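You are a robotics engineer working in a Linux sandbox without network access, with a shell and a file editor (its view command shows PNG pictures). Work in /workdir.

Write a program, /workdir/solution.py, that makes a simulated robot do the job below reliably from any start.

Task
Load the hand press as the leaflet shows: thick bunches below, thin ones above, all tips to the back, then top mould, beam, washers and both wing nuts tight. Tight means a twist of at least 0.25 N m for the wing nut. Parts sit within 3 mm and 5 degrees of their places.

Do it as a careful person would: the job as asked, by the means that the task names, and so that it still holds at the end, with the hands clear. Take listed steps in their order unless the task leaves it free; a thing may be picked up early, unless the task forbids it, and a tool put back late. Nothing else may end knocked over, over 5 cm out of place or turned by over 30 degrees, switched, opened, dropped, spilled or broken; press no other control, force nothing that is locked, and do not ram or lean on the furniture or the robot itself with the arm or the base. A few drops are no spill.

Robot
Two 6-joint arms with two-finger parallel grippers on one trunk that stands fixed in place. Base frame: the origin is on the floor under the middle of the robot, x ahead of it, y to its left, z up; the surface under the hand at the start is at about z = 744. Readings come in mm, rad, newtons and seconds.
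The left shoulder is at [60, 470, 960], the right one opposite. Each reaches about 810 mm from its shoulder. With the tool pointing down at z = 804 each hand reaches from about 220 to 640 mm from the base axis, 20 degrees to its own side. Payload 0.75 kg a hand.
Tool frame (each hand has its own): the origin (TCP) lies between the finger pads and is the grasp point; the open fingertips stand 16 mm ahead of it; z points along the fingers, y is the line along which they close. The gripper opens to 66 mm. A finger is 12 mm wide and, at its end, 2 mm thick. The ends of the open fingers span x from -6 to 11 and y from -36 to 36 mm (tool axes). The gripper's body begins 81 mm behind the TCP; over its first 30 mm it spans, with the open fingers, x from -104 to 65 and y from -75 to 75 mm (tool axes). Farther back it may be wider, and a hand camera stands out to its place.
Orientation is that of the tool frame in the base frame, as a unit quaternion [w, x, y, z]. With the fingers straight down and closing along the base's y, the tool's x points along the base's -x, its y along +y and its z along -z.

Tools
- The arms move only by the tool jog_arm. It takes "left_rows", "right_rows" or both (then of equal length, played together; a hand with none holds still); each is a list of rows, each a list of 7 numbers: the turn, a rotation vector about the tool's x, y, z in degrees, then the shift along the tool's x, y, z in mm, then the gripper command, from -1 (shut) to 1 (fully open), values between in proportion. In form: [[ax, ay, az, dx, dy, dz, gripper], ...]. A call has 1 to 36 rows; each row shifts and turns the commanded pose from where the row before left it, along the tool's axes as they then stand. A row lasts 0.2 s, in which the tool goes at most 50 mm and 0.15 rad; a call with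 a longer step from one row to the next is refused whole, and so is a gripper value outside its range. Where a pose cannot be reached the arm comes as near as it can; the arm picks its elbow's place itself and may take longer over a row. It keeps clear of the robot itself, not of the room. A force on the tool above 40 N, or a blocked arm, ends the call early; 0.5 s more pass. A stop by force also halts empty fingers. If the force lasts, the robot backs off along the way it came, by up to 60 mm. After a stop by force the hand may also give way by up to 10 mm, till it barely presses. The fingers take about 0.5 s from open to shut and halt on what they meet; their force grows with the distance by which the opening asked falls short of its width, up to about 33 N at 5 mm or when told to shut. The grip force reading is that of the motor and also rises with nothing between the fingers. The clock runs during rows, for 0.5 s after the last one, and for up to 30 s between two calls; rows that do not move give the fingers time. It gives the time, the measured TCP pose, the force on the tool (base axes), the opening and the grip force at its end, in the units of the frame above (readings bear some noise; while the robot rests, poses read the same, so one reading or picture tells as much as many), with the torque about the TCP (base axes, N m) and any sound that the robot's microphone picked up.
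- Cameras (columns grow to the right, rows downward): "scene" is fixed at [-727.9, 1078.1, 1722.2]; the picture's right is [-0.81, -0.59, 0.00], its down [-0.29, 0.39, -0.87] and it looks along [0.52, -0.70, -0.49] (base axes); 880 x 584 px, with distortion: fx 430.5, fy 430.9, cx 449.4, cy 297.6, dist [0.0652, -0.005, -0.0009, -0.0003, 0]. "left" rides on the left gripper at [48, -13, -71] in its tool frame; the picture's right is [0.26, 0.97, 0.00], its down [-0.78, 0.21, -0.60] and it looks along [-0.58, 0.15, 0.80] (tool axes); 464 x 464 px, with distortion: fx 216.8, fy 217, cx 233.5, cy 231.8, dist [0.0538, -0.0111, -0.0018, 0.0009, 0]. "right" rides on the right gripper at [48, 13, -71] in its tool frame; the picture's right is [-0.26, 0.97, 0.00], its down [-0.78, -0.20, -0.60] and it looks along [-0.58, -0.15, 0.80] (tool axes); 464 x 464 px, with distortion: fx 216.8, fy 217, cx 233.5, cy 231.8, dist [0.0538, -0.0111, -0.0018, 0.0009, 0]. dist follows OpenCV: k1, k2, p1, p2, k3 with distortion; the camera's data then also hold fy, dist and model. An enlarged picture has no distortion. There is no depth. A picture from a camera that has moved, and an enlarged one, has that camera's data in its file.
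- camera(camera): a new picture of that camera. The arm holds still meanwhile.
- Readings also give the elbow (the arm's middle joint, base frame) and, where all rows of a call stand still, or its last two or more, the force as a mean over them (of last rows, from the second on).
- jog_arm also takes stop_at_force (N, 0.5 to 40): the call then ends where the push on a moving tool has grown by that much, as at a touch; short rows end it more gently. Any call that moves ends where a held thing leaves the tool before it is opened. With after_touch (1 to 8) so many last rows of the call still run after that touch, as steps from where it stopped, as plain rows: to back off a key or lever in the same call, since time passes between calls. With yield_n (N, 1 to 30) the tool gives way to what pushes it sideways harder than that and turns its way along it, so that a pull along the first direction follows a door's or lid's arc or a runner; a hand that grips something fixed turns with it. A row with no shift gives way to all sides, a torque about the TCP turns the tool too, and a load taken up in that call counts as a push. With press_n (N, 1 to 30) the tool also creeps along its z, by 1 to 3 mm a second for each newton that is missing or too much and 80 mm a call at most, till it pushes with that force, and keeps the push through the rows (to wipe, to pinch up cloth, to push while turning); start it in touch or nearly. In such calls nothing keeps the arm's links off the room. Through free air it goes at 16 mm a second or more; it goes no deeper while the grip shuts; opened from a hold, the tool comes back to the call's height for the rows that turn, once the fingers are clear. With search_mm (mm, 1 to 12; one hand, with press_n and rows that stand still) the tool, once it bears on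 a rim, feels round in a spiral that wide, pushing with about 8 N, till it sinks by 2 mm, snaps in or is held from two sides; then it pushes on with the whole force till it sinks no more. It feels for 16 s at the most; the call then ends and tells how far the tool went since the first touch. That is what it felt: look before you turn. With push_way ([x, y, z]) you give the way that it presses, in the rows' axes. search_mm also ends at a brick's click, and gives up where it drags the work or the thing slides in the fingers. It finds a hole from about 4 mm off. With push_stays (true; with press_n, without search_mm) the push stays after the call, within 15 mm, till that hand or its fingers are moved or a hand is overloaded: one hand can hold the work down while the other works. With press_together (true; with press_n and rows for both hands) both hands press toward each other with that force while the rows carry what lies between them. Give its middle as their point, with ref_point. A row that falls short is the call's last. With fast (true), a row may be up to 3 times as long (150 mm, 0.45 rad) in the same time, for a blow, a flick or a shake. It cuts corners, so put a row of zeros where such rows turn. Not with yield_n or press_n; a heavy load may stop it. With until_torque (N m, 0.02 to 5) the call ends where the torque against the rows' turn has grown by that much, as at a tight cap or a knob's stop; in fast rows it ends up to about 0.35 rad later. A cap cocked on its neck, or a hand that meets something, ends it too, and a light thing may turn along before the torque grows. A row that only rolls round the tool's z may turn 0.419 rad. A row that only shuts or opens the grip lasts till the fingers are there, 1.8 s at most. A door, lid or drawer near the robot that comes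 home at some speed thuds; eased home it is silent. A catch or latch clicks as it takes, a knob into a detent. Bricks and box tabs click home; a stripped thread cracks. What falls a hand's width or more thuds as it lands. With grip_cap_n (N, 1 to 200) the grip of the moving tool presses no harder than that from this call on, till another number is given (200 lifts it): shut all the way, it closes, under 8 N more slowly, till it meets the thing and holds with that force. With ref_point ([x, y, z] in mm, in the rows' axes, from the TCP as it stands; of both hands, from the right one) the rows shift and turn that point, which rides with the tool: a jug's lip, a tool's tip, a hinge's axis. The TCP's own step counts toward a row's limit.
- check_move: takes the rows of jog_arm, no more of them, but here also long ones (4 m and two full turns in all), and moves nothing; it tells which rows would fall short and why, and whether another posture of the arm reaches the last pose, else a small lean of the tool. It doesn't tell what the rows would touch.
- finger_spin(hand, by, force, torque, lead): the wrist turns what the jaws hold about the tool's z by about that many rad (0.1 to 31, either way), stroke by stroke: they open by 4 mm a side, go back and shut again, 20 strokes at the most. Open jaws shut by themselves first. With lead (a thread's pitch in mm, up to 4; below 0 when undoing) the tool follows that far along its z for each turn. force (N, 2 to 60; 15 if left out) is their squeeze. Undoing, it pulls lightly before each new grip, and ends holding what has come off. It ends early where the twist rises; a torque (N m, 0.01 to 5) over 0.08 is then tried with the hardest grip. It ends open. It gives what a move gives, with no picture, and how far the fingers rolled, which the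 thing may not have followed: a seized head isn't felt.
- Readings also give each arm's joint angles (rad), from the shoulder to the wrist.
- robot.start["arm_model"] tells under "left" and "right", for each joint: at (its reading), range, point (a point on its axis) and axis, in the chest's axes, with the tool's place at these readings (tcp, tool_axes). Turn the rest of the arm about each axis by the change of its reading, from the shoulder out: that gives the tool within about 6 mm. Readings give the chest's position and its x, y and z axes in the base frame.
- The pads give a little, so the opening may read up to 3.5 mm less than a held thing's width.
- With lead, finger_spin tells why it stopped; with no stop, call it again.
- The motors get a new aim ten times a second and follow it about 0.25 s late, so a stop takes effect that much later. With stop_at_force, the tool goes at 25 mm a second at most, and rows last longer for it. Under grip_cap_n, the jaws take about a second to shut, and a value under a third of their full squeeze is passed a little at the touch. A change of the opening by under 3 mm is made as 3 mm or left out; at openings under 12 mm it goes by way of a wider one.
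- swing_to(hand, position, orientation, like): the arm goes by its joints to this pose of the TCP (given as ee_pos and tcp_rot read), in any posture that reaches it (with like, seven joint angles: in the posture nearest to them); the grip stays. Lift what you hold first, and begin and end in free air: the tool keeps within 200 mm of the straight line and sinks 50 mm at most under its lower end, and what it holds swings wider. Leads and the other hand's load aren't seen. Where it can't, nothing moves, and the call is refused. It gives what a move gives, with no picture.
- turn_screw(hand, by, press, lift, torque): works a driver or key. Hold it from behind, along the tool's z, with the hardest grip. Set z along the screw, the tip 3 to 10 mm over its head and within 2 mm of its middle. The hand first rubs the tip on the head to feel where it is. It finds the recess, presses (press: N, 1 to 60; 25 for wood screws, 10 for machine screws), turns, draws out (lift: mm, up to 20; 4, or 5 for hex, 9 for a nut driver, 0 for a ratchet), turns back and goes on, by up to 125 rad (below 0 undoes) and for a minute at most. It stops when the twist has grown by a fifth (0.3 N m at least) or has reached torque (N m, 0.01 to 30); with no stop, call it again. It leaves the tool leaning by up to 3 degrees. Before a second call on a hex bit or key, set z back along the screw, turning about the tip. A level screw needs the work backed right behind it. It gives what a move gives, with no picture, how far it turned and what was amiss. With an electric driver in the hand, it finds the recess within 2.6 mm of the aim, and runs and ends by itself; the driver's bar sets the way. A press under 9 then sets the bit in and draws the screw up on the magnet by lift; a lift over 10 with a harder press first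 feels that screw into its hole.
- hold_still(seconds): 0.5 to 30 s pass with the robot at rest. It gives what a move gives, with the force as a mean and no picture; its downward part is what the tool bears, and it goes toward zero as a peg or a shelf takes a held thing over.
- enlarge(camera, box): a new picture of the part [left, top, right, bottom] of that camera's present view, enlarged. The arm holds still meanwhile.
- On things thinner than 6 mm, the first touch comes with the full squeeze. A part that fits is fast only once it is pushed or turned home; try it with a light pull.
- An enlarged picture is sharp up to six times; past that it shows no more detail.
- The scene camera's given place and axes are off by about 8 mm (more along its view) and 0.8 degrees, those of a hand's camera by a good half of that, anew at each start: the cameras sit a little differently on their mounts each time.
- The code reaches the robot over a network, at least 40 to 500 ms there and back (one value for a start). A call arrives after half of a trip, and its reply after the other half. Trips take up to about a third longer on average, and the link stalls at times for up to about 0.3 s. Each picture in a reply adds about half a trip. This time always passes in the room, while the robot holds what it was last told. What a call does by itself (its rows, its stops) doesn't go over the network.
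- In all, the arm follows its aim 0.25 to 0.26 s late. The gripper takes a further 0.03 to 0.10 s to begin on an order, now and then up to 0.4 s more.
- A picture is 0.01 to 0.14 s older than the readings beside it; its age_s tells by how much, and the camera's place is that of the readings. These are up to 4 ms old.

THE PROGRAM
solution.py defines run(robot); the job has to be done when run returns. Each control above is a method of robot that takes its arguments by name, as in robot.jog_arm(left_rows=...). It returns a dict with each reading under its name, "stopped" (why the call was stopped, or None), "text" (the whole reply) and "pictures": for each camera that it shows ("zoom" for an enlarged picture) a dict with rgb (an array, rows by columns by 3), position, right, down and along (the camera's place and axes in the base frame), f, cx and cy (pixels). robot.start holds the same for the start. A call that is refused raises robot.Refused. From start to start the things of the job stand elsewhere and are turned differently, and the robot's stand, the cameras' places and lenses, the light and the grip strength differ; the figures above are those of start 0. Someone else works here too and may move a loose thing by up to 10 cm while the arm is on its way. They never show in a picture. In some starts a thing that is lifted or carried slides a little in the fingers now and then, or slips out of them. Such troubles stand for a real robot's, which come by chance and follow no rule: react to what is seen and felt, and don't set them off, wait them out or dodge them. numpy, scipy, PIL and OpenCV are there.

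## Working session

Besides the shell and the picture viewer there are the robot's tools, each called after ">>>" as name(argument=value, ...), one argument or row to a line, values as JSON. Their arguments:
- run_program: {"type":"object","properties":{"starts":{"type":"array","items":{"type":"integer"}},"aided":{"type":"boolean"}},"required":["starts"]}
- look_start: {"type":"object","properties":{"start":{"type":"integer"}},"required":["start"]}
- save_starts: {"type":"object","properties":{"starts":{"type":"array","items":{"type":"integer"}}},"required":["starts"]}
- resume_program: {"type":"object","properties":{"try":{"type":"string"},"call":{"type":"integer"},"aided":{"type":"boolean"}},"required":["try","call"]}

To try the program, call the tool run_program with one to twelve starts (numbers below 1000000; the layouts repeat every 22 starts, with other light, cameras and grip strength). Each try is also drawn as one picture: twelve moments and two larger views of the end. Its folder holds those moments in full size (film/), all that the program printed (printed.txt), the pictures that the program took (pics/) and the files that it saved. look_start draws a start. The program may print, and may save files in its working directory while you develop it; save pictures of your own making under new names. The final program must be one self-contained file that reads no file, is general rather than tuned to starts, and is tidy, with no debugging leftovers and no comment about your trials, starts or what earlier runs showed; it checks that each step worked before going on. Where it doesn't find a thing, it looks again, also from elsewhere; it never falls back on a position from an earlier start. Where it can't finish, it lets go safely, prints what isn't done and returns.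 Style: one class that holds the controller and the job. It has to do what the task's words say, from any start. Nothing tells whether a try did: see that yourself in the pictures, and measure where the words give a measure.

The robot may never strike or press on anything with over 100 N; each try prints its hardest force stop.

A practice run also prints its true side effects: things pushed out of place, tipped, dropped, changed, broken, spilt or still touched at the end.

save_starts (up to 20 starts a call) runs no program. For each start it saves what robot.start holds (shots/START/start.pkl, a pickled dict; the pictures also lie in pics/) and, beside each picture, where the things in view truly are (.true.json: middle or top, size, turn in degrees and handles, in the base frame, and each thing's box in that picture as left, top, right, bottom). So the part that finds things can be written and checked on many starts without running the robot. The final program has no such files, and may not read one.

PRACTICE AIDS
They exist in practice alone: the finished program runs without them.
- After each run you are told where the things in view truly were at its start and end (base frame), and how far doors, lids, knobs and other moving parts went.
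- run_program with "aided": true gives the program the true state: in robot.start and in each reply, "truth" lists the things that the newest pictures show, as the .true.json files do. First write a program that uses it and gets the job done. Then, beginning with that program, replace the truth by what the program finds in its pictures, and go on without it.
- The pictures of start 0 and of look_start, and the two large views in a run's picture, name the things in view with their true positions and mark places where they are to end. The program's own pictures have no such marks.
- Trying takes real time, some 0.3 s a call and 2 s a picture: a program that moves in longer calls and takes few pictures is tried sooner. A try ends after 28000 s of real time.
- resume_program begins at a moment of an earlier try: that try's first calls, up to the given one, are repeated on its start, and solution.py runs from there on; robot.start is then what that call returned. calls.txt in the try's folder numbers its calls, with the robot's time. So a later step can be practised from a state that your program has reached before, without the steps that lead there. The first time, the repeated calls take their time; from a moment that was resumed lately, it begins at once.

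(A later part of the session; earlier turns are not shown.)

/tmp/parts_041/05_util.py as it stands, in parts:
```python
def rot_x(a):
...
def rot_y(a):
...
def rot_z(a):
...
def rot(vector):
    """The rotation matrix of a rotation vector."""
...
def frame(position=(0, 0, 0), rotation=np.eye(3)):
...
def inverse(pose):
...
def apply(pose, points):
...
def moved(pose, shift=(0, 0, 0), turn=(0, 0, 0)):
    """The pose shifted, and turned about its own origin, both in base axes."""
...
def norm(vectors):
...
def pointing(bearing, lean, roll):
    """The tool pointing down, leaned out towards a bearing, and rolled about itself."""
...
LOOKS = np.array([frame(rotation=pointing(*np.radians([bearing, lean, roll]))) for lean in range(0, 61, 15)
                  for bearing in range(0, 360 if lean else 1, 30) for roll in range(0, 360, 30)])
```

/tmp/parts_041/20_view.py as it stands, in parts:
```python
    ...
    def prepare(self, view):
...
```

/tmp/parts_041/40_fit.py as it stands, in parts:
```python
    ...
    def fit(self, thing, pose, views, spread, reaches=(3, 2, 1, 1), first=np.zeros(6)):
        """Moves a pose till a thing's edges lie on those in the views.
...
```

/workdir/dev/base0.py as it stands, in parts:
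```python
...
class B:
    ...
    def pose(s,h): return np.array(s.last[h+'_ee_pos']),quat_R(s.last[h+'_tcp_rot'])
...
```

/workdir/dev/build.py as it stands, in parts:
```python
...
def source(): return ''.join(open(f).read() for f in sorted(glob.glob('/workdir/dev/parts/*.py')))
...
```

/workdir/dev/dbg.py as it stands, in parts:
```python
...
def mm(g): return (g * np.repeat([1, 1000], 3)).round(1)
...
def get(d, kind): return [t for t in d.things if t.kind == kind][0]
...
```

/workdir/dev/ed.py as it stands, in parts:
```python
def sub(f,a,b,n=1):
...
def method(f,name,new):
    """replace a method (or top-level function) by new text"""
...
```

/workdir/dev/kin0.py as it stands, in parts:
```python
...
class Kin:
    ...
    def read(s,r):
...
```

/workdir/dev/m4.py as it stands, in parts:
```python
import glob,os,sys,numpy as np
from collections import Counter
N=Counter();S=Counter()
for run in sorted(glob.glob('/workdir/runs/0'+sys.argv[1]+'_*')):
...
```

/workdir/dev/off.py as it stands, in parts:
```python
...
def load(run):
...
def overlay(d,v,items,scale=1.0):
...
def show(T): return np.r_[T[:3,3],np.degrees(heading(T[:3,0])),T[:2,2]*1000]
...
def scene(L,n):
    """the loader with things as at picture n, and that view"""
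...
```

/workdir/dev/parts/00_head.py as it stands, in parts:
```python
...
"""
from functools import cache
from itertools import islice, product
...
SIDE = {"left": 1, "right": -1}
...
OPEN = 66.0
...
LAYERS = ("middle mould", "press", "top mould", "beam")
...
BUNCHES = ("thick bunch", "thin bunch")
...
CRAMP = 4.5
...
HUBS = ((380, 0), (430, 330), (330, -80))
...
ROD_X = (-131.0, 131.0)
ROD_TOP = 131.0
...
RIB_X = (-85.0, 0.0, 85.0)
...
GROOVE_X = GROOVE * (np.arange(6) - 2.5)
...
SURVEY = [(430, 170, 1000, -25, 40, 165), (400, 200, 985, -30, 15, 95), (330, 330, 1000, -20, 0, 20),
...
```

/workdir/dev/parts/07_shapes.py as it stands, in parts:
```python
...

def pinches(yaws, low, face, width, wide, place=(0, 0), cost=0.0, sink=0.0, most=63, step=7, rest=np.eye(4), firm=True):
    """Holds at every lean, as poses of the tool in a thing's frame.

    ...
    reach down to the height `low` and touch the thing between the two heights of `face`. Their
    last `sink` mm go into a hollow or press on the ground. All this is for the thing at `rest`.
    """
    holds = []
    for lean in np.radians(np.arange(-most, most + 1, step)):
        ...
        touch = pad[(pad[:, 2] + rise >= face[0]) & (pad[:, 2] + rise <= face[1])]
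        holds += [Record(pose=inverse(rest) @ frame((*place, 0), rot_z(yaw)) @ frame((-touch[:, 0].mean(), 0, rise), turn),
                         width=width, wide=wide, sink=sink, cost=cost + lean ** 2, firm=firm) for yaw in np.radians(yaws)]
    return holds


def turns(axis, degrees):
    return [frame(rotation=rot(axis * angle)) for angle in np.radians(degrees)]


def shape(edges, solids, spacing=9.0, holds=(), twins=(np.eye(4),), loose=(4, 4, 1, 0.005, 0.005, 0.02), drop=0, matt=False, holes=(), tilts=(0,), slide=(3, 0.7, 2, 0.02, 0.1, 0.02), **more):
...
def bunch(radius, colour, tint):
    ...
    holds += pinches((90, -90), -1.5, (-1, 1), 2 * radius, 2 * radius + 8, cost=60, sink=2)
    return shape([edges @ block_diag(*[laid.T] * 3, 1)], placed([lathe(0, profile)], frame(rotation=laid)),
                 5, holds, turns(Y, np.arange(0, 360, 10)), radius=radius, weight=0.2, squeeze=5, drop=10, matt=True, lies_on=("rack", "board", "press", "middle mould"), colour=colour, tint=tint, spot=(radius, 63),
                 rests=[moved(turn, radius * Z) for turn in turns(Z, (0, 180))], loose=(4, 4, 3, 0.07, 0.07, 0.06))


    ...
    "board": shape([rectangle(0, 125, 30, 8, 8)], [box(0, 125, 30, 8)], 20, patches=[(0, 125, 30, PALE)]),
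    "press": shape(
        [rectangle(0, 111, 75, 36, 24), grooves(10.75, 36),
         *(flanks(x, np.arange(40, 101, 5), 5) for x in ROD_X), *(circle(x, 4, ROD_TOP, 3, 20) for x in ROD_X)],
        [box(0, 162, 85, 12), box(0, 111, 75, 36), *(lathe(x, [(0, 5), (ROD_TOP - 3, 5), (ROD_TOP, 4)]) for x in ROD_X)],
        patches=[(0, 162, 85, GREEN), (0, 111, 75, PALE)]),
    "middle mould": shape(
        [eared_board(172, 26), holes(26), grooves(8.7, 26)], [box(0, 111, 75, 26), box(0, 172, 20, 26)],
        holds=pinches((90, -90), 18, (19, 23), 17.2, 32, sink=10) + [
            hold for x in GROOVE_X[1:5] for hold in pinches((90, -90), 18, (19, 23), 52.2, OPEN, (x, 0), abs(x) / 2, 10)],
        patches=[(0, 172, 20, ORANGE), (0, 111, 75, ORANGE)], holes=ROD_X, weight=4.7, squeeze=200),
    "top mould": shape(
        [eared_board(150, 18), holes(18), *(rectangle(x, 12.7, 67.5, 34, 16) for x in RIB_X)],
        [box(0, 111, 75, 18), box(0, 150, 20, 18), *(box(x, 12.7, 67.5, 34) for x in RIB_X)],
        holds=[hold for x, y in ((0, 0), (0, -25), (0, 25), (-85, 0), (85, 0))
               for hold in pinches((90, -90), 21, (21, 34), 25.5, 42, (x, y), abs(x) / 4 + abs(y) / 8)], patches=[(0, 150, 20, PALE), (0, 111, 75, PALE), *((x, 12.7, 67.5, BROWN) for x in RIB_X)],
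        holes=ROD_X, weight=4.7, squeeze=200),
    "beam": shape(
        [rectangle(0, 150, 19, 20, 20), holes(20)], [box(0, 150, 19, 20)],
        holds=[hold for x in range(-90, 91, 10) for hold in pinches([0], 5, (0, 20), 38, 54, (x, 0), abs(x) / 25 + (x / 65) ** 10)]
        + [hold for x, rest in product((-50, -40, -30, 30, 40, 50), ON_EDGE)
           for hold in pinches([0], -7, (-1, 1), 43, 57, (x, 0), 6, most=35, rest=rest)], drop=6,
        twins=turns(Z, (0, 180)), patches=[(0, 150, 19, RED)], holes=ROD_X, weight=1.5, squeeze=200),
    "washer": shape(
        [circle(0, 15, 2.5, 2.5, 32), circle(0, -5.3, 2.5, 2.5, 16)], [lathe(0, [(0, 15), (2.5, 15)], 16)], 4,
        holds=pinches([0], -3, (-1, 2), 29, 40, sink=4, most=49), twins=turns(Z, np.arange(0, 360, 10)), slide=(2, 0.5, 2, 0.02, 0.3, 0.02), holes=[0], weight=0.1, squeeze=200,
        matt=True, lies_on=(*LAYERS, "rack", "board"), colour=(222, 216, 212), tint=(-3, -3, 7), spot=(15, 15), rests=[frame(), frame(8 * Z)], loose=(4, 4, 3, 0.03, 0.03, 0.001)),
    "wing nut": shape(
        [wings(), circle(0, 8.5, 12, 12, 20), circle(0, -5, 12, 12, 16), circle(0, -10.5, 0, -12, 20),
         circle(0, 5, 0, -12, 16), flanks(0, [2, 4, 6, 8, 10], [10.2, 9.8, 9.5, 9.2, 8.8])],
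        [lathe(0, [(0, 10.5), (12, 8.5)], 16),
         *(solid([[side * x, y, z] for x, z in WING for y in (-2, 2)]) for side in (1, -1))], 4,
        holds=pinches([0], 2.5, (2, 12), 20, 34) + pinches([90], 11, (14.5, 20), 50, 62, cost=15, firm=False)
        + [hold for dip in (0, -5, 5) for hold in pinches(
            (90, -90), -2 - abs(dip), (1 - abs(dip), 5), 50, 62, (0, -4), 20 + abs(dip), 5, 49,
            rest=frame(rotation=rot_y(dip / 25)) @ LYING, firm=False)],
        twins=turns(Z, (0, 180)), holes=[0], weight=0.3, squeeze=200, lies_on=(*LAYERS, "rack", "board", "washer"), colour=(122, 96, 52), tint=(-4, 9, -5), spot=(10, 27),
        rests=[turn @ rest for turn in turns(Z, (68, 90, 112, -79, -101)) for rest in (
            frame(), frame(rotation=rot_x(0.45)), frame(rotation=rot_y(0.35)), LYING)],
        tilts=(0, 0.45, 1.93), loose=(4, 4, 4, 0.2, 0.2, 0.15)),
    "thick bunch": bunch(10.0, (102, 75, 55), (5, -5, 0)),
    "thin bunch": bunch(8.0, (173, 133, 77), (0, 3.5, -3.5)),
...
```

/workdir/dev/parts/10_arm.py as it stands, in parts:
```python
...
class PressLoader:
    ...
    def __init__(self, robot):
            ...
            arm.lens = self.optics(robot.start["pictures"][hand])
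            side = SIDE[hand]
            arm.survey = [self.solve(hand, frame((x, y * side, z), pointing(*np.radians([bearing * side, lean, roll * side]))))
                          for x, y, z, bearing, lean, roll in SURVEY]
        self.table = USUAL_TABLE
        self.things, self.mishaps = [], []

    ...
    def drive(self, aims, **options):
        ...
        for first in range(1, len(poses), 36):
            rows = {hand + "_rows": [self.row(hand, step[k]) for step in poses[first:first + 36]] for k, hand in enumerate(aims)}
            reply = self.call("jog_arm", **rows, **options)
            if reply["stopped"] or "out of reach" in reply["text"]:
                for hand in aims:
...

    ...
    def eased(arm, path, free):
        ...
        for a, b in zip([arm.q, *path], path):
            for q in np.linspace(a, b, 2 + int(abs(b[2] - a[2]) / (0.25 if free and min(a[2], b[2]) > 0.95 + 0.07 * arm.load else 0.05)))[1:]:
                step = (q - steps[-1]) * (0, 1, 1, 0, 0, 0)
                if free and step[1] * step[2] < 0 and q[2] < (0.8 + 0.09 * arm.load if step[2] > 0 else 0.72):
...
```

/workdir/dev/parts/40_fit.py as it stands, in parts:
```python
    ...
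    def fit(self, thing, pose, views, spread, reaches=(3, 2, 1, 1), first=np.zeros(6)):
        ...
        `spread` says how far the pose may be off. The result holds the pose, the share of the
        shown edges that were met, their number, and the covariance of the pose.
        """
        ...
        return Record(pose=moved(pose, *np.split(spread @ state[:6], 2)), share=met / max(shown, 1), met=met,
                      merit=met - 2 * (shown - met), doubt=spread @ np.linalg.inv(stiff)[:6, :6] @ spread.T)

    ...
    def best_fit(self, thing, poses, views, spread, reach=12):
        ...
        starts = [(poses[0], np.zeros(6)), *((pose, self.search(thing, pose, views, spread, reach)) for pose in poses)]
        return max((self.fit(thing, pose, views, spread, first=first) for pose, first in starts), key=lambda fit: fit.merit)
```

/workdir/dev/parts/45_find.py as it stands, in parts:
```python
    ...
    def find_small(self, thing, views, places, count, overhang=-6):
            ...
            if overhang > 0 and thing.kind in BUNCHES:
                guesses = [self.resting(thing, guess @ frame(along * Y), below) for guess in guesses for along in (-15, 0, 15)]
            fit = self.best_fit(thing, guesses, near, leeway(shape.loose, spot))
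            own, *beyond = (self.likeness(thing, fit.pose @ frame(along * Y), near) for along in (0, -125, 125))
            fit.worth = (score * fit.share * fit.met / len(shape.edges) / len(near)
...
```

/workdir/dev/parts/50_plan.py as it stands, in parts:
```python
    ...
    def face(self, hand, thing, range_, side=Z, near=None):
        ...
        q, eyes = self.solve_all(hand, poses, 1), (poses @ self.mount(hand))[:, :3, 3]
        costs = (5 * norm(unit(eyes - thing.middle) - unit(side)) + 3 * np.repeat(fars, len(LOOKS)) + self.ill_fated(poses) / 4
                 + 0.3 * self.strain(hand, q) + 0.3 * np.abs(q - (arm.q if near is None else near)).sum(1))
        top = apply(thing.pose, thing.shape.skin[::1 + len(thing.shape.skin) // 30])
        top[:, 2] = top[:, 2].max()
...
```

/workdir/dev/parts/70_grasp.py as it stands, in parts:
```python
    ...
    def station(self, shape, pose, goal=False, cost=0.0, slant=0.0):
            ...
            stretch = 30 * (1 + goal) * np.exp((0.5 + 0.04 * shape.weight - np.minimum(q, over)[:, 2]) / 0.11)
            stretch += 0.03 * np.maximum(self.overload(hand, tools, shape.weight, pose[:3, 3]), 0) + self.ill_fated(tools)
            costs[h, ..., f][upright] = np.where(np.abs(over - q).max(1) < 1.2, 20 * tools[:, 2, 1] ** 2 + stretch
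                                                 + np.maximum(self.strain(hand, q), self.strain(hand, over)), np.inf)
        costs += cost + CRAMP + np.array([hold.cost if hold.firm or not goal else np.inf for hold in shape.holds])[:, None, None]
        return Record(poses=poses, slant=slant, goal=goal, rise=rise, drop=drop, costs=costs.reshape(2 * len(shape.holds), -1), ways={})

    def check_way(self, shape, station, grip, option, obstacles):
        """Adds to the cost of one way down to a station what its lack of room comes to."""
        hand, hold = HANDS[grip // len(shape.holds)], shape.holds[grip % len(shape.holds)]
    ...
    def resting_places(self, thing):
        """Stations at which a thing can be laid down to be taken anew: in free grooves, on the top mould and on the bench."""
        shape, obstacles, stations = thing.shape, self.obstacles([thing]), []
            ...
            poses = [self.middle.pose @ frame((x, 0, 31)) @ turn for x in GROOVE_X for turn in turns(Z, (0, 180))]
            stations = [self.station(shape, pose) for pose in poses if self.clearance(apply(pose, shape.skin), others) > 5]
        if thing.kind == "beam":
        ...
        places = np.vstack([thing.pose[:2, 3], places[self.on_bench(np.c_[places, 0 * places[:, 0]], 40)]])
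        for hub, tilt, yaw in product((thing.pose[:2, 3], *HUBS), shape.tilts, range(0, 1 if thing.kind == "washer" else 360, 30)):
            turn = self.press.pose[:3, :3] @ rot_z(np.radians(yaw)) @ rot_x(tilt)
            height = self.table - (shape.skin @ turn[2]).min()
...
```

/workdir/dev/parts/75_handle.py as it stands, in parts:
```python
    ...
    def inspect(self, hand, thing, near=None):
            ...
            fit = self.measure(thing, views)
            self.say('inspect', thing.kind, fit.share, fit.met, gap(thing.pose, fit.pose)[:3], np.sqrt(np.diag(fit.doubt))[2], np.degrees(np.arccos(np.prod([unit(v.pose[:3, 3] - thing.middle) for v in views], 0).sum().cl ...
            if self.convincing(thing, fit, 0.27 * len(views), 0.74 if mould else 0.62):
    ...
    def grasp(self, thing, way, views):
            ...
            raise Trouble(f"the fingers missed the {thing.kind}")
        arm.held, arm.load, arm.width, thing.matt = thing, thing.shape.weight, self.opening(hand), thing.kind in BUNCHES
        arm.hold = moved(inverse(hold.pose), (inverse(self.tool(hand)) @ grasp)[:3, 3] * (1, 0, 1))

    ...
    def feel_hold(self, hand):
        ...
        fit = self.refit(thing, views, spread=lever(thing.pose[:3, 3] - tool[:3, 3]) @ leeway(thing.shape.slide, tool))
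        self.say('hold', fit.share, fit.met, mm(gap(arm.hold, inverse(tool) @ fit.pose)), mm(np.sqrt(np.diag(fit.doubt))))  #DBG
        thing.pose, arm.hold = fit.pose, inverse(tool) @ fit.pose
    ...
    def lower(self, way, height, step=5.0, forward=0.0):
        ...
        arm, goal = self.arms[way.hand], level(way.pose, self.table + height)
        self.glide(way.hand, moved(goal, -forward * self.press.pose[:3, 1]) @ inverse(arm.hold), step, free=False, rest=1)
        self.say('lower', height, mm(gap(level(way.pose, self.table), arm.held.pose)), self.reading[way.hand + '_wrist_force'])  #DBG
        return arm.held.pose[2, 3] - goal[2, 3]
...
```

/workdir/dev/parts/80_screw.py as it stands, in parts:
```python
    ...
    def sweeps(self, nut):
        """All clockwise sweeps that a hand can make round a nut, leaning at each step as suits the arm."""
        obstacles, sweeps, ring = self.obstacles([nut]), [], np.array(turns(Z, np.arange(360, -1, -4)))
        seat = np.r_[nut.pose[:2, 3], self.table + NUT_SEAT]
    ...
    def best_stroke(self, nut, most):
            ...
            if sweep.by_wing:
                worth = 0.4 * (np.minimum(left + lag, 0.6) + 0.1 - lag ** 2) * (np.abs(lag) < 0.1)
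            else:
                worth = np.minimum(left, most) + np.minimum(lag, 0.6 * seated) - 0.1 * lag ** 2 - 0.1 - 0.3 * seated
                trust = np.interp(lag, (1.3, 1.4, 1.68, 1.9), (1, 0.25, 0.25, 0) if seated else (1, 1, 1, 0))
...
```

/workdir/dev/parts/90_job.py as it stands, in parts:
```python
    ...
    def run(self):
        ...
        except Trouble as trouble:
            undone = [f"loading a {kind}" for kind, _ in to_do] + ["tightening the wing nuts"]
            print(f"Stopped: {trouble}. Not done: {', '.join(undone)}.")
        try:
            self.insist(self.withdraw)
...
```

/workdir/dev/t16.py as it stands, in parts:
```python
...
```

```bash
cd /workdir/dev && cat > e.py <<'E'
from ed import *
sub('80','0.4 * (np.minimum(left + lag, 0.6) + 0.1 - lag ** 2)','0.4 * (np.minimum(left + lag, min(most, 0.9)) + 0.1 - lag ** 2)')
sub('80','worth = np.minimum(left, most) + np.minimum(lag, 0.6 * seated) - 0.1 * lag ** 2 - 0.1 - 0.3 * seated','worth = np.minimum(left - 0.35, most) + np.minimum(lag, 0.6 * seated) - 0.1 * lag ** 2')
E
python3 e.py; cat >> build.py <<'E'
def final():
    import re
    s=''.join(l for l in source().splitlines(True) if '#DBG' not in l)
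    return re.sub(r'\n{3,}(    )',r'\n\n\1',re.sub(r'\n{4,}','\n\n\n',s))
E
for f in parts/*; do grep -v '#DBG' $f | awk -v f=${f:6:2} 'length>120{print f": "substr($0,1,70)}'; done | sed -E 's/ +/ /g'; python3 -c "import pyflakes" ; python3 -c "import pycodestyle"; python3 - <<'E'
import sys; sys.path.insert(0,'/workdir/dev')
import build,re,ast,collections
s=build.final(); t=ast.parse(s); c=collections.Counter(re.findall(r'\w+',s))
print([n.name for n in ast.walk(t) if isinstance(n,ast.FunctionDef) and c[n.name]<2], [n.id for n in ast.walk(t) if isinstance(n,ast.Name) and c[n.id]<2 and isinstance(n.ctx,ast.Store)],[n.arg for n in ast.walk(t) if isinstance(n,ast.keyword) and n.arg and c[n.arg]<2], len(s.splitlines()))
for f in ast.walk(t):
    if isinstance(f,ast.FunctionDef):
        st={n.id for n in ast.walk(f) if isinstance(n,ast.Name) and isinstance(n.ctx,ast.Store)}|{a.arg for a in f.args.args}; ld={n.id for n in ast.walk(f) if isinstance(n,ast.Name) and isinstance(n.ctx,ast.Load)}
        if st-ld-{'_'}: print(f.name,st-ld-{'_'})
E
```

```text
07: holds += [Record(pose=inverse(rest) @ frame((*place, 0), rot_z
07: width=width, wide=wide, sink=sink, cost=cost 
07: def shape(edges, solids, spacing=9.0, holds=(), twins=(np.eye(4),), lo
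07: return Record(edges=np.vstack(edges), solids=solids, skin=points, 
07: size=norm(np.ptp(points, axis=0)) / 2, loose=loose, 
07: 5, holds, turns(Y, np.arange(0, 360, 10)), radius=rad
07: [box(0, 162, 85, 12), box(0, 111, 75, 36), *(lathe(x, [(0, 5),
07: hold for x in GROOVE_X[1:5] for hold in pinches((90, -90),
07: for hold in pinches((90, -90), 21, (21, 34), 25.5, 42, 
07: holds=[hold for x in range(-90, 91, 10) for hold in pinches([0
07: holds=pinches([0], -3, (-1, 2), 29, 40, sink=4, most=49), twin
07: matt=True, lies_on=(*LAYERS, "rack", "board"), colour=(222, 21
07: twins=turns(Z, (0, 180)), holes=[0], weight=0.3, squeeze=200, 
10: arm.survey = [self.solve(hand, frame((x, y * side, z), poi
10: rows = {hand + "_rows": [self.row(hand, step[k]) for step 
10: for q in np.linspace(a, b, 2 + int(abs(b[2] - a[2]) / (0.2
40: return max((self.fit(thing, pose, views, spread, first=first) 
45: guesses = [self.resting(thing, guess @ frame(along * Y
50: costs = (5 * norm(unit(eyes - thing.middle) - unit(side)) + 3 
70: stretch += 0.03 * np.maximum(self.overload(hand, tools, sh
70: costs += cost + CRAMP + np.array([hold.cost if hold.firm or no
70: return Record(poses=poses, slant=slant, goal=goal, rise=rise, 
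70: """Stations at which a thing can be laid down to be taken anew
70: stations = [self.station(shape, pose) for pose in poses if
70: for hub, tilt, yaw in product((thing.pose[:2, 3], *HUBS), shap
75: self.glide(way.hand, moved(goal, -forward * self.press.pose[:3
['on_level'] [] ['iterations', 'borderValue', 'doubt', 'return_index', 'directed', 'rcond', 'until_torque', 'return_inverse', 'return_predecessors'] 2094Traceback (most recent call last):
  File "<string>", line 1, in <module>
    import pyflakes
ModuleNotFoundError: No module named 'pyflakes'
Traceback (most recent call last):
  File "<string>", line 1, in <module>
    import pycodestyle
ModuleNotFoundError: No module named 'pycodestyle'
```

```bash
cd /workdir/dev && cat parts/20_view.py parts/30_calib.py
```

```text
    # ------------------------------------------------------------------ pictures

    @staticmethod
    def stated_pose(picture):
        axes = np.column_stack([picture["right"], picture["down"], picture["along"]])
        return frame(picture["position"], Rotation.from_matrix(axes).as_matrix())

    @staticmethod
    def optics(picture):
        return Record(focal=np.array([picture["f"], picture.get("fy", picture["f"])]),
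                      centre=np.array([picture["cx"], picture["cy"]]) - 0.5,
                      dist=np.array(picture.get("dist", np.zeros(5)), float))

    def make_view(self, hand, picture):
        """A picture together with the joint readings and the true camera pose that go with it."""
        arm = self.arms[hand]
        pose, points, axes = self.chain(hand, arm.q)
        slopes = np.vstack([np.cross(axes, pose[:3, 3] - points).T, 200 * axes.T])
        drift = gap(pose, self.stated_pose(picture) @ inverse(arm.mount)) * np.repeat([1, 200], 3)
        q = arm.q + np.linalg.solve(slopes.T @ slopes + 900 * np.eye(6), slopes.T @ drift)
        view = Record(hand=hand, q=q, rgb=np.ascontiguousarray(picture["rgb"], np.uint8),
                      opening=self.opening(hand), pose=self.tool_at(hand, q) @ self.mount(hand),
                      blockers=[PLATFORM, *self.arm_solids(OTHER[hand])], **vars(self.optics(picture)))
        return self.prepare(view)

    def prepare(self, view):
        view.blur = max(1.0, np.sqrt(view.focal[0] / 400))
        view.light = cv2.GaussianBlur((view.rgb / np.float32(255)) ** 2, (0, 0), 0.8 * view.blur)
        view.free, view.play = self.past_fingers(view), np.zeros(6)
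        return view

    def look(self, hand):
        return self.make_view(hand, self.call("camera", camera=hand)["pictures"][hand])


    def lens(self, hand):
        """A hand's camera as it stands now, without a picture."""
        return Record(**vars(self.arms[hand].lens), pose=self.tool(hand) @ self.mount(hand))

    def zoom(self, hand, points, margin):
        """An enlarged picture that holds these points with a margin."""
        pixels = self.project(self.lens(hand), np.vstack([points + margin * way for way in (X, -X, Y, -Y, Z, -Z)]))
        low, high = pixels.min(0), pixels.max(0)
        size = max((high - low).max(), PICTURE / 6)
        if size > 0.8 * PICTURE:
            return self.look(hand)
        corner = np.clip((low + high - size) / 2, 0, PICTURE - size)
        reply = self.call("enlarge", camera=hand, box=[int(v) for v in (*corner, *(corner + size))])
        return self.make_view(hand, reply["pictures"]["zoom"])

    @staticmethod
    def project(view, points):
        """The pixels at which points show. Those behind the camera land far outside."""
        local = (np.asarray(points, float) - view.pose[:3, 3]) @ view.pose[:3, :3]
        flat = local[..., :2] / np.maximum(local[..., 2:], 0.05 * norm(local)[..., None] + 1e-6)
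        return PressLoader.distort(view, flat) * view.focal + view.centre

    @staticmethod
    def distort(view, flat):
        k1, k2, p1, p2, _ = view.dist
        x, y = np.moveaxis(np.clip(flat, -1.5, 1.5), -1, 0)
        r2 = np.minimum(x * x + y * y, 2.5)
        return flat * (1 + k1 * r2 + k2 * r2 * r2)[..., None] + np.stack(
            [2 * p1 * x * y + p2 * (r2 + 2 * x * x), 2 * p2 * x * y + p1 * (r2 + 2 * y * y)], -1)

    def undistort(self, view, pixels):
        flat = seen = (np.asarray(pixels, float) - view.centre) / view.focal
        for _ in range(6):
            flat = flat + seen - self.distort(view, flat)
        return flat

    def rays(self, view, pixels):
        flat = self.undistort(view, pixels)
        return unit(flat @ view.pose[:3, :2].T + view.pose[:3, 2])

    def on_level(self, view, pixels, height):
        """Where the rays through these pixels meet a level plane."""
        rays, eye = self.rays(view, pixels), view.pose[:3, 3]
        return eye + rays * (height - eye[2]) / np.minimum(rays[..., 2:], -0.05)

    def outline(self, view, points):
        """The outline of a convex solid in a view."""
        return cv2.convexHull(np.round(self.project(view, points)).astype(np.int32))

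    def past_fingers(self, view):
        """The mask of the pixels that the hand's own fingers leave free."""
        free = np.ones(view.rgb.shape[:2], np.uint8)
        for finger in self.hand_solids(view.pose @ inverse(self.mount(view.hand)), view.opening)[:2]:
            cv2.fillConvexPoly(free, self.outline(view, finger.corners), 0)
        return cv2.erode(free, np.ones((5, 5), np.uint8), iterations=1 + round(2 * view.blur ** 2),
                         borderValue=0)

    # ------------------------------------------------------------------ calibration

    def camera_slopes(self, view):
        """How a view's camera shifts and turns with each calibrated value of its arm."""
        tool, points, axes = self.chain(view.hand, view.q + self.arms[view.hand].error[:6])
        eye, slopes = view.pose[:3, 3], np.zeros((6, len(ARM_SPREAD)))
        slopes[:, :6] = np.vstack([np.cross(axes, eye - points).T, axes.T])
        slopes[:, 6:12] = block_diag(tool[:3, :3], tool[:3, :3])
        slopes[:5, 12:] = np.eye(5)
        slopes[:3, 15:] = np.cross([X, Y], eye - points[0]).T
        return slopes

    def features(self, view):
        free = cv2.erode(view.free, np.ones((15, 15), np.uint8))
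        finder = cv2.SIFT_create(1500, 3, 0.012, 10, 1.6, cv2.CV_32F, True)
        spots, looks = finder.detectAndCompute(cv2.cvtColor(view.rgb, cv2.COLOR_RGB2GRAY), free)
        pixels = np.array([spot.pt for spot in spots]).reshape(-1, 2)
        looks = np.zeros((0, 128), np.float32) if looks is None else looks
        return Record(flat=self.undistort(view, pixels), rays=self.rays(view, pixels),
                      looks=np.sqrt(looks / looks.sum(1)[:, None]), eye=view.pose[:3, 3],
                      size=np.array([spot.size for spot in spots]))

    @staticmethod
    def match(a, b):
        """The indices of the features that two views have in common."""
        none = np.zeros((2, 0), int)
        if min(len(a.looks), len(b.looks)) < 15:
            return none
        likeness = a.looks @ b.looks.T
        own, mate = np.arange(len(likeness)), likeness.argmax(1)
        best, mutual = likeness[own, mate], likeness.argmax(0)[mate] == own
        likeness[own, mate] = 0
        skewed = np.abs(np.cross(a.rays, b.rays[mate]) @ unit(a.eye - b.eye))
        own = own[mutual & (1 - best < 0.62 * (1 - likeness.max(1))) & (skewed < 0.14)]
        if len(own) < 14:
            return none
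        agree = cv2.findEssentialMat(a.flat[own], b.flat[mate[own]], np.eye(3), cv2.RANSAC,
                                     0.99, 0.005)[1]
        if agree is None or agree.sum() < 12:
            return none
        own = own[agree.ravel() > 0]
        return np.array([own, mate[own]])

    def sightings(self, views):
        """Features seen from three or more places, and first guesses of where they are."""
        found = [self.features(view) for view in views]
        first = np.cumsum([0] + [len(f.flat) for f in found])
        pairs = np.hstack([self.match(a, b) + [[first[i]], [first[j]]]
                           for i, a in enumerate(found) for j, b in enumerate(found[:i])])
        links = coo_matrix((np.ones(pairs.shape[1]), pairs), shape=(first[-1], first[-1]))
        track = connected_components(links, directed=False)[1]
        kept = np.bincount(track)[track] >= 3
        flat, rays, size = (np.concatenate([getattr(f, name) for f in found])[kept]
                            for name in ("flat", "rays", "size"))
        seen = Record(view=np.repeat(np.arange(len(views)), np.diff(first))[kept], flat=flat,
                      point=np.unique(track[kept], return_inverse=True)[1],
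                      weight=1 / (1 + (size / 6) ** 2))
        eyes = np.array([f.eye for f in found])[seen.view]
        guess = eyes + rays * np.clip(-300 / np.minimum(rays[:, 2:], -0.01), 100, 900)
        across = np.eye(3) - rays[:, :, None] * rays[:, None]
        seen.places = np.linalg.solve(
            totals(seen.point, across + 0.02 * np.eye(3)),
            totals(seen.point, across @ eyes[..., None] + 0.02 * guess[..., None]))[..., 0]
        return seen

    @staticmethod
    def feature_terms(seen, views, scale):
        """The normal equations that the sightings give for the poses of all cameras."""
        poses, focal = np.array([view.pose for view in views])[seen.view], views[0].focal[0]
        turned, offsets = poses[:, :3, :3].swapaxes(1, 2), seen.places[seen.point] - poses[:, :3, 3]
        local = (turned @ offsets[..., None])[..., 0]
        depth = np.maximum(local[:, 2:], 30)
        flat = local[:, :2] / depth
        seen.miss = focal * (seen.flat - flat)
        weight = 10 * seen.weight * (local[:, 2] > 30) / (1 + (norm(seen.miss) / scale) ** 2) ** 2
        by_point = focal / depth[..., None] * (turned[:, :2] - flat[..., None] * turned[:, 2:])
        terms = np.concatenate([by_point, -by_point, by_point @ skew(offsets), seen.miss[..., None]], 2)
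        terms = weight[:, None, None] * terms.swapaxes(1, 2) @ terms
        of_point, of_view = totals(seen.point, terms), totals(seen.view, terms, len(views))
        mixed = np.zeros((len(views), len(of_point), 6, 3))
        np.add.at(mixed, (seen.view, seen.point), terms[:, 3:9, :3])
        ease = np.linalg.inv(of_point[:, :3, :3] + 1e-4 * np.eye(3))
        seen.drag, mixed = (m.swapaxes(1, 2).reshape(6 * len(views), -1) for m in (mixed @ ease, mixed))
        seen.places += (ease @ of_point[:, :3, 9:])[..., 0]
        return (block_diag(*of_view[:, 3:9, 3:9]) - seen.drag @ mixed.T,
                of_view[:, 3:9, 9].ravel() - seen.drag @ of_point[:, :3, 9].ravel())

    def calibrate(self, views, seen, scales, things=()):
        """Adjusts both arms' errors till all views agree and the given things lie on one level."""
        size, count = len(ARM_SPREAD), 6 * len(views)
        spread = np.r_[ARM_SPREAD, ARM_SPREAD, np.tile(VIEW_SPREAD, len(views)),
                       np.full(3 * len(things) + 1, 100)]
        for scale in scales:
            state = np.concatenate([*(self.arms[hand].error for hand in HANDS),
                                    *(view.play for view in views), np.zeros(3 * len(things) + 1)])
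            cameras = np.eye(count, len(state), 2 * size)
            cameras[:, :2 * size] = np.vstack([
                np.kron(np.eye(2)[HANDS.index(view.hand)], self.camera_slopes(view)) for view in views])
            stiff, pull = self.feature_terms(seen, views, scale)
            stiff = cameras.T @ stiff @ cameras + np.diag(spread ** -2)
            pull = cameras.T @ pull - state / spread ** 2
            slides = np.zeros((len(things), 6, len(state)))
            for k, (thing, slide) in enumerate(zip(things, slides)):
                slide[[2, 0, 1, 5], [-1, -3 * k - 2, -3 * k - 3, -3 * k - 4]] = 1
                for view, camera in zip(views, np.split(cameras, len(views))):
                    terms = self.edge_terms(view, thing, thing.pose, 1)
                    link = slide - lever(thing.pose[:3, 3] - view.pose[:3, 3]) @ camera
                    stiff, pull = stiff + link.T @ terms.stiff @ link, pull + link.T @ terms.pull
            step = np.linalg.solve(stiff, pull)
            seen.places -= (cameras @ step @ seen.drag).reshape(-1, 3)
            state += step
            self.table += step[-1]
            self.arms["left"].error, self.arms["right"].error = state[:size], state[size:2 * size]
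            for thing, slide in zip(things, slides):
                thing.pose = moved(thing.pose, *np.split(slide @ step, 2))
            for view, view.play in zip(views, state[2 * size:][:count].reshape(-1, 6)):
                view.pose = moved(self.tool_at(view.hand, view.q) @ self.mount(view.hand),
                                  *np.split(view.play, 2))
        self.cov = np.linalg.inv(stiff)  #DBG
```

```bash
cd /workdir/dev && cat > e.py <<'E'
from ed import *
method('20','on_level','')
sub('07','''def pinches(yaws, low, face, width, wide, place=(0, 0), cost=0.0, sink=0.0, most=63, step=7, rest=np.eye(4), firm=True):''','''def pinches(yaws, low, face, width, wide, place=(0, 0), cost=0.0, sink=0.0, most=63, step=7,
            rest=np.eye(4), firm=True):''')
sub('07','''    last `sink` mm go into a hollow or press on the ground. All this is for the thing at `rest`.
''','''    last `sink` mm go into a hollow or press on the ground. All this is for the thing at `rest`.
    Only a `firm` hold will do for putting the thing into the press.
''')
sub('07','''        holds += [Record(pose=inverse(rest) @ frame((*place, 0), rot_z(yaw)) @ frame((-touch[:, 0].mean(), 0, rise), turn),
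                         width=width, wide=wide, sink=sink, cost=cost + lean ** 2, firm=firm) for yaw in np.radians(yaws)]
''','''        tool = frame((-touch[:, 0].mean(), 0, rise), turn)
        holds += [Record(pose=inverse(rest) @ frame((*place, 0)) @ about @ tool, width=width, wide=wide,
                         sink=sink, cost=cost + lean ** 2, firm=firm) for about in turns(Z, yaws)]
''')
method('07','shape','''
def shape(edges, solids, spacing=9.0, holds=(), holes=(), **traits):
    """A kind of thing. Its traits are these:

    twins: the turns that leave it looking the same
    loose, slide: how far it may be off where it lies, and in the fingers
    weight, squeeze, drop: its weight and the grip on it (N), and how far it may fall into its place
    tilts: the tilts at which it can be laid down
    patches: the coloured rectangles that a large thing shows from above
    colour, tint, spot: a small thing's colour, the mix of red, green and blue that brings it out,
        and its radius and half length
    matt: whether only its outline shows
    rests, lies_on: the poses in which a small thing may be found, and what it may lie on
    """
    usual = dict(twins=[np.eye(4)], loose=(4, 4, 1, 0.005, 0.005, 0.02), slide=(3, 0.7, 2, 0.02, 0.1, 0.02),
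                 drop=0, tilts=(0,), matt=False)
    holds = [hold for hold in holds
             if min(distance(body, apply(hold.pose, PALM_SKIN)).min() for body in solids) > 5]
    points = skin(solids, spacing)
    return Record(edges=np.vstack(edges), solids=solids, skin=points, holds=holds, holes=np.outer(holes, X),
                  middle=(points.min(0) + points.max(0)) / 2, size=norm(np.ptp(points, axis=0)) / 2,
                  **{**usual, **traits})
''')
method('07','turns','''
def turns(axis, degrees):
    return np.array([frame(rotation=rot(axis * angle)) for angle in np.radians(degrees)])
''')
sub('80','np.array(turns(Z, np.arange(360, -1, -4)))','turns(Z, range(360, -1, -4))')
sub('07','''    return shape([edges @ block_diag(*[laid.T] * 3, 1)], placed([lathe(0, profile)], frame(rotation=laid)),
                 5, holds, turns(Y, np.arange(0, 360, 10)), radius=radius, weight=0.2, squeeze=5, drop=10, matt=True, lies_on=("rack", "board", "press", "middle mould"), colour=colour, tint=tint, spot=(radius, 63),
                 rests=[moved(turn, radius * Z) for turn in turns(Z, (0, 180))], loose=(4, 4, 3, 0.07, 0.07, 0.06))
''','''    return shape([edges @ block_diag(*[laid.T] * 3, 1)], placed([lathe(0, profile)], frame(rotation=laid)), 5, holds,
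                 twins=turns(Y, range(0, 360, 10)), loose=(4, 4, 3, 0.07, 0.07, 0.06), weight=0.2, squeeze=5, drop=10,
                 colour=colour, tint=tint, spot=(radius, 63), matt=True, rests=frame(radius * Z) @ turns(Z, (0, 180)),
                 lies_on=("rack", "board", "press", "middle mould"))
''')
s=open('parts/07_shapes.py').read(); s=s[:s.index('    "press": shape(')]+'''    "press": shape(
        [rectangle(0, 111, 75, 36, 24), grooves(10.75, 36),
         *(flanks(x, np.arange(40, 101, 5), 5) for x in ROD_X), *(circle(x, 4, ROD_TOP, 3, 20) for x in ROD_X)],
        [box(0, 162, 85, 12), box(0, 111, 75, 36),
         *(lathe(x, [(0, 5), (ROD_TOP - 3, 5), (ROD_TOP, 4)]) for x in ROD_X)],
        patches=[(0, 162, 85, GREEN), (0, 111, 75, PALE)]),
    "middle mould": shape(
        [eared_board(172, 26), holes(26), grooves(8.7, 26)], [box(0, 111, 75, 26), box(0, 172, 20, 26)],
        holds=pinches((90, -90), 18, (19, 23), 17.2, 32, sink=10)
        + [hold for x in GROOVE_X[1:5]
           for hold in pinches((90, -90), 18, (19, 23), 52.2, OPEN, (x, 0), abs(x) / 2, 10)],
        holes=ROD_X, weight=4.7, squeeze=200, patches=[(0, 172, 20, ORANGE), (0, 111, 75, ORANGE)]),
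    "top mould": shape(
        [eared_board(150, 18), holes(18), *(rectangle(x, 12.7, 67.5, 34, 16) for x in RIB_X)],
        [box(0, 111, 75, 18), box(0, 150, 20, 18), *(box(x, 12.7, 67.5, 34) for x in RIB_X)],
        holds=[hold for x, y in ((0, 0), (0, -25), (0, 25), (-85, 0), (85, 0))
               for hold in pinches((90, -90), 21, (21, 34), 25.5, 42, (x, y), abs(x) / 4 + abs(y) / 8)],
        holes=ROD_X, weight=4.7, squeeze=200,
        patches=[(0, 150, 20, PALE), (0, 111, 75, PALE), *((x, 12.7, 67.5, BROWN) for x in RIB_X)]),
    "beam": shape(
        [rectangle(0, 150, 19, 20, 20), holes(20)], [box(0, 150, 19, 20)],
        holds=[hold for x in range(-90, 91, 10)
               for hold in pinches([0], 5, (0, 20), 38, 54, (x, 0), abs(x) / 25 + (x / 65) ** 10)]
        + [hold for x, rest in product((-50, -40, -30, 30, 40, 50), ON_EDGE)
           for hold in pinches([0], -7, (-1, 1), 43, 57, (x, 0), 6, most=35, rest=rest)],
        holes=ROD_X, twins=turns(Z, (0, 180)), weight=1.5, squeeze=200, drop=6, patches=[(0, 150, 19, RED)]),
    "washer": shape(
        [circle(0, 15, 2.5, 2.5, 32), circle(0, -5.3, 2.5, 2.5, 16)], [lathe(0, [(0, 15), (2.5, 15)], 16)], 4,
        holds=pinches([0], -3, (-1, 2), 29, 40, sink=4, most=49), holes=[0], twins=turns(Z, range(0, 360, 10)),
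        loose=(4, 4, 3, 0.03, 0.03, 0.001), slide=(2, 0.5, 2, 0.02, 0.3, 0.02), weight=0.1, squeeze=200,
        colour=(222, 216, 212), tint=(-3, -3, 7), spot=(15, 15), matt=True,
        rests=[frame(), frame(8 * Z)], lies_on=(*LAYERS, "rack", "board")),
    "wing nut": shape(
        [wings(), circle(0, 8.5, 12, 12, 20), circle(0, -5, 12, 12, 16), circle(0, -10.5, 0, -12, 20),
         circle(0, 5, 0, -12, 16), flanks(0, [2, 4, 6, 8, 10], [10.2, 9.8, 9.5, 9.2, 8.8])],
        [lathe(0, [(0, 10.5), (12, 8.5)], 16),
         *(solid([[side * x, y, z] for x, z in WING for y in (-2, 2)]) for side in (1, -1))], 4,
        holds=pinches([0], 2.5, (2, 12), 20, 34) + pinches([90], 11, (14.5, 20), 50, 62, cost=15, firm=False)
        + [hold for dip in (0, -5, 5) for hold in pinches(
            (90, -90), -2 - abs(dip), (1 - abs(dip), 5), 50, 62, (0, -4), 20 + abs(dip), 5, 49,
            rest=frame(rotation=rot_y(dip / 25)) @ LYING, firm=False)],
        holes=[0], twins=turns(Z, (0, 180)), loose=(4, 4, 4, 0.2, 0.2, 0.15), weight=0.3, squeeze=200,
        tilts=(0, 0.45, 1.93), colour=(122, 96, 52), tint=(-4, 9, -5), spot=(10, 27),
        rests=[turn @ rest for turn in turns(Z, (68, 90, 112, -79, -101)) for rest in (
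            frame(), frame(rotation=rot_x(0.45)), frame(rotation=rot_y(0.35)), LYING)],
        lies_on=(*LAYERS, "rack", "board", "washer")),
    "thick bunch": bunch(10.0, (102, 75, 55), (5, -5, 0)),
    "thin bunch": bunch(8.0, (173, 133, 77), (0, 3.5, -3.5)),
}

'''
open('parts/07_shapes.py','w').write(s)
sub('10','''            side = SIDE[hand]
            arm.survey = [self.solve(hand, frame((x, y * side, z), pointing(*np.radians([bearing * side, lean, roll * side]))))
                          for x, y, z, bearing, lean, roll in SURVEY]
''','''            side = SIDE[hand]
            arm.survey = [self.solve(hand, frame(row[:3], pointing(*np.radians(row[3:]))))
                          for row in np.multiply(SURVEY, (1, side, 1, side, 1, side))]
''')
sub('10','''            rows = {hand + "_rows": [self.row(hand, step[k]) for step in poses[first:first + 36]] for k, hand in enumerate(aims)}
''','''            rows = {hand + "_rows": [self.row(hand, step[k]) for step in poses[first:first + 36]]
                    for k, hand in enumerate(aims)}
''')
sub('10','''            for q in np.linspace(a, b, 2 + int(abs(b[2] - a[2]) / (0.25 if free and min(a[2], b[2]) > 0.95 + 0.07 * arm.load else 0.05)))[1:]:
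''','''            pace = 0.25 if free and min(a[2], b[2]) > 0.95 + 0.07 * arm.load else 0.05
            for q in np.linspace(a, b, 2 + int(abs(b[2] - a[2]) / pace))[1:]:
''')
sub('40','''        return max((self.fit(thing, pose, views, spread, first=first) for pose, first in starts), key=lambda fit: fit.merit)
''','''        fits = [self.fit(thing, pose, views, spread, first=first) for pose, first in starts]
        return max(fits, key=lambda fit: fit.merit)
''')
sub('40','''        shown edges that were met, their number, and the covariance of the pose.''','''        shown edges that were met, their number, and a merit by which fits compare.''')
sub('40',''', doubt=spread @ np.linalg.inv(stiff)[:6, :6] @ spread.T)''',')')
sub('75',', np.sqrt(np.diag(fit.doubt))[2], ',', ')
sub('75',', mm(np.sqrt(np.diag(fit.doubt))))',')')
sub('45','''                guesses = [self.resting(thing, guess @ frame(along * Y), below) for guess in guesses for along in (-15, 0, 15)]
''','''                guesses = [self.resting(thing, guess @ frame(along * Y), below)
                           for guess in guesses for along in (-15, 0, 15)]
''')
sub('50','''+ 3 * np.repeat(fars, len(LOOKS)) + self.ill_fated(poses) / 4
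                 + 0.3 * self.strain(hand, q) + 0.3''','''+ 3 * np.repeat(fars, len(LOOKS))
                 + self.ill_fated(poses) / 4 + 0.3 * self.strain(hand, q)
                 + 0.3''')
sub('70','''            stretch += 0.03 * np.maximum(self.overload(hand, tools, shape.weight, pose[:3, 3]), 0) + self.ill_fated(tools)
            costs[h, ..., f][upright] = np.where(np.abs(over - q).max(1) < 1.2, 20 * tools[:, 2, 1] ** 2 + stretch
                                                 + np.maximum(self.strain(hand, q), self.strain(hand, over)), np.inf)
        costs += cost + CRAMP + np.array([hold.cost if hold.firm or not goal else np.inf for hold in shape.holds])[:, None, None]
        return Record(poses=poses, slant=slant, goal=goal, rise=rise, drop=drop, costs=costs.reshape(2 * len(shape.holds), -1), ways={})
''','''            stretch += 0.03 * np.maximum(self.overload(hand, tools, shape.weight, pose[:3, 3]), 0)
            total = (stretch + np.maximum(self.strain(hand, q), self.strain(hand, over))
                     + 20 * tools[:, 2, 1] ** 2 + self.ill_fated(tools))
            costs[h, ..., f][upright] = np.where(np.abs(over - q).max(1) < 1.2, total, np.inf)
        costs += np.array([hold.cost if hold.firm or not goal else np.inf for hold in shape.holds])[:, None, None]
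        return Record(poses=poses, slant=slant, goal=goal, rise=rise, drop=drop, ways={},
                      costs=cost + CRAMP + costs.reshape(2 * len(shape.holds), -1))
''')
sub('70','''"""Stations at which a thing can be laid down to be taken anew: in free grooves, on the top mould and on the bench."""''','''"""Stations for laying a thing down to take it anew: in free grooves, on the top mould and on the bench."""''')
sub('70','''            stations = [self.station(shape, pose) for pose in poses if self.clearance''','''            stations = [self.station(shape, pose) for pose in poses
                        if self.clearance''')
sub('70','''        for hub, tilt, yaw in product((thing.pose[:2, 3], *HUBS), shape.tilts, range(0, 1 if thing.kind == "washer" else 360, 30)):
''','''        yaws = [0] if thing.kind == "washer" else range(0, 360, 30)
        for hub, tilt, yaw in product((thing.pose[:2, 3], *HUBS), shape.tilts, yaws):
''')
sub('75','''        self.glide(way.hand, moved(goal, -forward * self.press.pose[:3, 1]) @ inverse(arm.hold), step, free=False, rest=1)
''','''        goal = moved(goal, -forward * self.press.pose[:3, 1])
        self.glide(way.hand, goal @ inverse(arm.hold), step, free=False, rest=1)
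''')
sub('75','''        arm.held, arm.load, arm.width, thing.matt = thing, thing.shape.weight, self.opening(hand), thing.kind in BUNCHES
''','''        arm.held, arm.load, arm.width = thing, thing.shape.weight, self.opening(hand)
        thing.matt = thing.kind in BUNCHES
''')
sub('90','''            undone = [f"loading a {kind}" for kind, _ in to_do] + ["tightening the wing nuts"]
            print(f"Stopped: {trouble}. Not done: {', '.join(undone)}.")
''','''            undone = "".join(f"loading {count} x {kind}, " for kind, count in Counter(k for k, _ in to_do).items())
            print(f"Stopped: {trouble}. Not done: {undone}tightening the wing nuts.")
''')
sub('00','from functools','from collections import Counter\nfrom functools')
E
python3 e.py; grep -n "\.radius\|shape.twins\|turns(" parts/* | grep -v "^parts/07" | cut -c1-150; python3 build.py t16.py; cat p1.py | head -30; nproc; free -g | head -2
```

```text
parts/50_plan.py:84:        poses = np.vstack([frame((*place, height)) @ turns(Z, range(0, 360, 24)) @ frame(rotation=b[:3, :3])
parts/60_survey.py:54:        return max(pose @ turns(Z, (0, 180)), key=lettering if thing.kind == "top mould" else tips)
parts/70_grasp.py:34:        poses = pose @ (turns(Z, range(0, 360, 10)) if goal and len(shape.holes) == 1 else shape.twins)
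parts/70_grasp.py:97:            poses = [self.middle.pose @ frame((x, 0, 31)) @ turn for x in GROOVE_X for turn in turns(Z, (0, 180))]
parts/75_handle.py:47:            guesses = [flat @ frame(along * Y) @ turn for along in (0, -16, 16) for turn in turns(Z, (0, 180))]
parts/75_handle.py:53:                perches = [rod @ moved(turn, z * Z) for z in (118, 124, 130) for turn in turns(Z, range(0, 180, 30))]
parts/80_screw.py:14:        q = self.solve_all(hand, pose @ turns(Z, np.degrees(angles)) @ inverse(arm.hold), arm.q[4])
parts/80_screw.py:32:        obstacles, sweeps, ring = self.obstacles([nut]), [], turns(Z, range(360, -1, -4))
parts/80_screw.py:84:            fit = self.refit(nut, [view], nut.pose @ turns(Z, range(0, 180, 15)), spread)
from off import *
from multiprocessing import Pool
cv2.setNumThreads(1)
def one(s):
    d,V,L=cal(s); out='%2d'%s; t0=time.time()
    for kind,xs,z in STEPS:
        out+=' |'
        for x,th in zip(xs,d.of_kind(kind)):
            goal=d.press.pose@frame((x,0,z)); o=''
            for _ in range(4):
                if KIND and kind not in KIND: break
                m=d.plan(th,goal)
                if not m: o+='XXX'; break
                if m.pick.slant: o+='S%.1f(%d,y%d)'%(m.pick.slant,m.cost,m.pick.hold.pose[1,3])
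                if not o: o='%d'%m.cost
                o+=m.pick.hand[0]+('mould' in kind)*('(%d,%d)'%tuple(d.overload(w.hand,w.pose@w.hold.pose,4.7,w.pose[:3,3])/10 for w in (m.pick,m.put))); th.pose=m.put.pose; o+='_'*int(kind=='thick bunch' and th.pose[2,3]<d.table+15)
                if kind=='wing nut' and th.pose[2,2]>.5: th.pose=level(th.pose,d.table)
                if m.put.goal: break
            th.pose=goal; th.done=True; out+=' '+o if o else ''
    print(out,'%.0fs'%(time.time()-t0),flush=True)
KIND=os.environ.get('K')
with Pool(2) as p: p.map(one,list(map(int,sys.argv[1:])) or S20,1)
2
               total        used        free      shared  buff/cache   available
Mem:               3           0           3           0           0           3
```

```bash
cd /workdir/dev && ./py p1.py 0 8; cat > s2.py <<'E'
from off import *
for run,lo,hi in (('041_start19',630,636),('041_start1',745,752),('041_start15',912,919)):
    L=load(run); V=[v for v in L['views'] if lo<=v.n<=hi]; d,_=scene(L,V[0].n); V=[d.prepare(v) for v in V]
    k,p=[(k,p) for n,k,p in L['fits'] if V[0].n in n][0]; th=min(d.of_kind(k),key=lambda t:norm(t.pose[:3,3]-p[:3,3])); t=time.time()
    f=d.measure(th,V); print(run,len(V),k,round(f.share,2),f.met,show(inverse(d.press.pose)@f.pose).round(),d.convincing(th,f,.54),'%.1fs'%(time.time()-t))
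    th.pose=f.pose; m=d.plan(th,d.press.pose@frame((131*np.sign((inverse(d.press.pose)@f.pose)[0,3]),0,116 if k=='washer' else 127.5))); print(d.threaded(th), m and m.cost)
E
./py s2.py; ./py s1.py 041_start15 912 921
```

```text
 8 | 47rl 53rl 37r 45rr 22r 23r | 107r(-68,107) | 45rl 45r 32r 25r 23r 20r | 178l(56,-46)r(23,0)r(-244,87) | 62lr | 21l 38lr | 17l 40lr 8s
 0 | 44rl 40rl 41rl 41rl 45rl 60r | 22l(-190,16) | 39rl 39rl 39rl 39rl 40rl 88rl | 52l(17,-4)l(-146,-1) | 22l | 16l 22l | 15l 26l 16s
041_start19 2 washer 0.51 23 [ 129.    1.  119.   59.  300. -268.] False 0.4s
True 18.553802501014403
041_start1 2 wing nut 0.96 166 [-131.    0.  128.   92.    4.   -1.] True 0.8s
True 16.171618933551564
041_start15 2 wing nut 0.28 40 [134.  -2. 114.  -8. 243. 223.] False 0.8s
False 47.488531442988396
[916, 918, 920] wing nut [568.  33. 881. 134.  -7.   3.]
[568.  33. 881. 134.  -7.   3.] 11s
[] [567.69  32.96 893.5 ]
[np.float64(0.23), np.float64(0.2), np.float64(0.51)]
```

```bash
cd /workdir/dev && cat > s3.py <<'E'
from off import *
ims=[]
for run,lo,hi in (('041_start19',630,636),('041_start15',912,921)):
    L=load(run); V=[v for v in L['views'] if lo<=v.n<=hi]; d,_=scene(L,V[0].n); V=[d.prepare(v) for v in V]
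    k,p=[(k,p) for n,k,p in L['fits'] if V[0].n in n][0]; th=min(d.of_kind(k),key=lambda t:norm(t.pose[:3,3]-p[:3,3]))
    f=d.measure(th,V[:2]); ims+=[overlay(d,v,[(th,f.pose)],330/len(v.rgb)) for v in V]
    print(show(th.pose),{(t['name'],*t['centre'],t['yaw'],t.get('tilt')) for e in L['log'] if lo<=e['n']<=hi+60 for t in e['r'].get('truth',[]) if k in t['name'] and 'board' not in t['name']},d.table)
mosaic(ims,3)
E
./py s3.py
```

```text
[ 564.34 -105.03  862.21   40.98   -5.42    3.17] {('press washer', 554.0, 165.0, 848.0, 57.0, 0)} 731.1149360616317
[567.77  32.93 881.5  133.79  -6.63   2.9 ] set() 750.4199098013817
```

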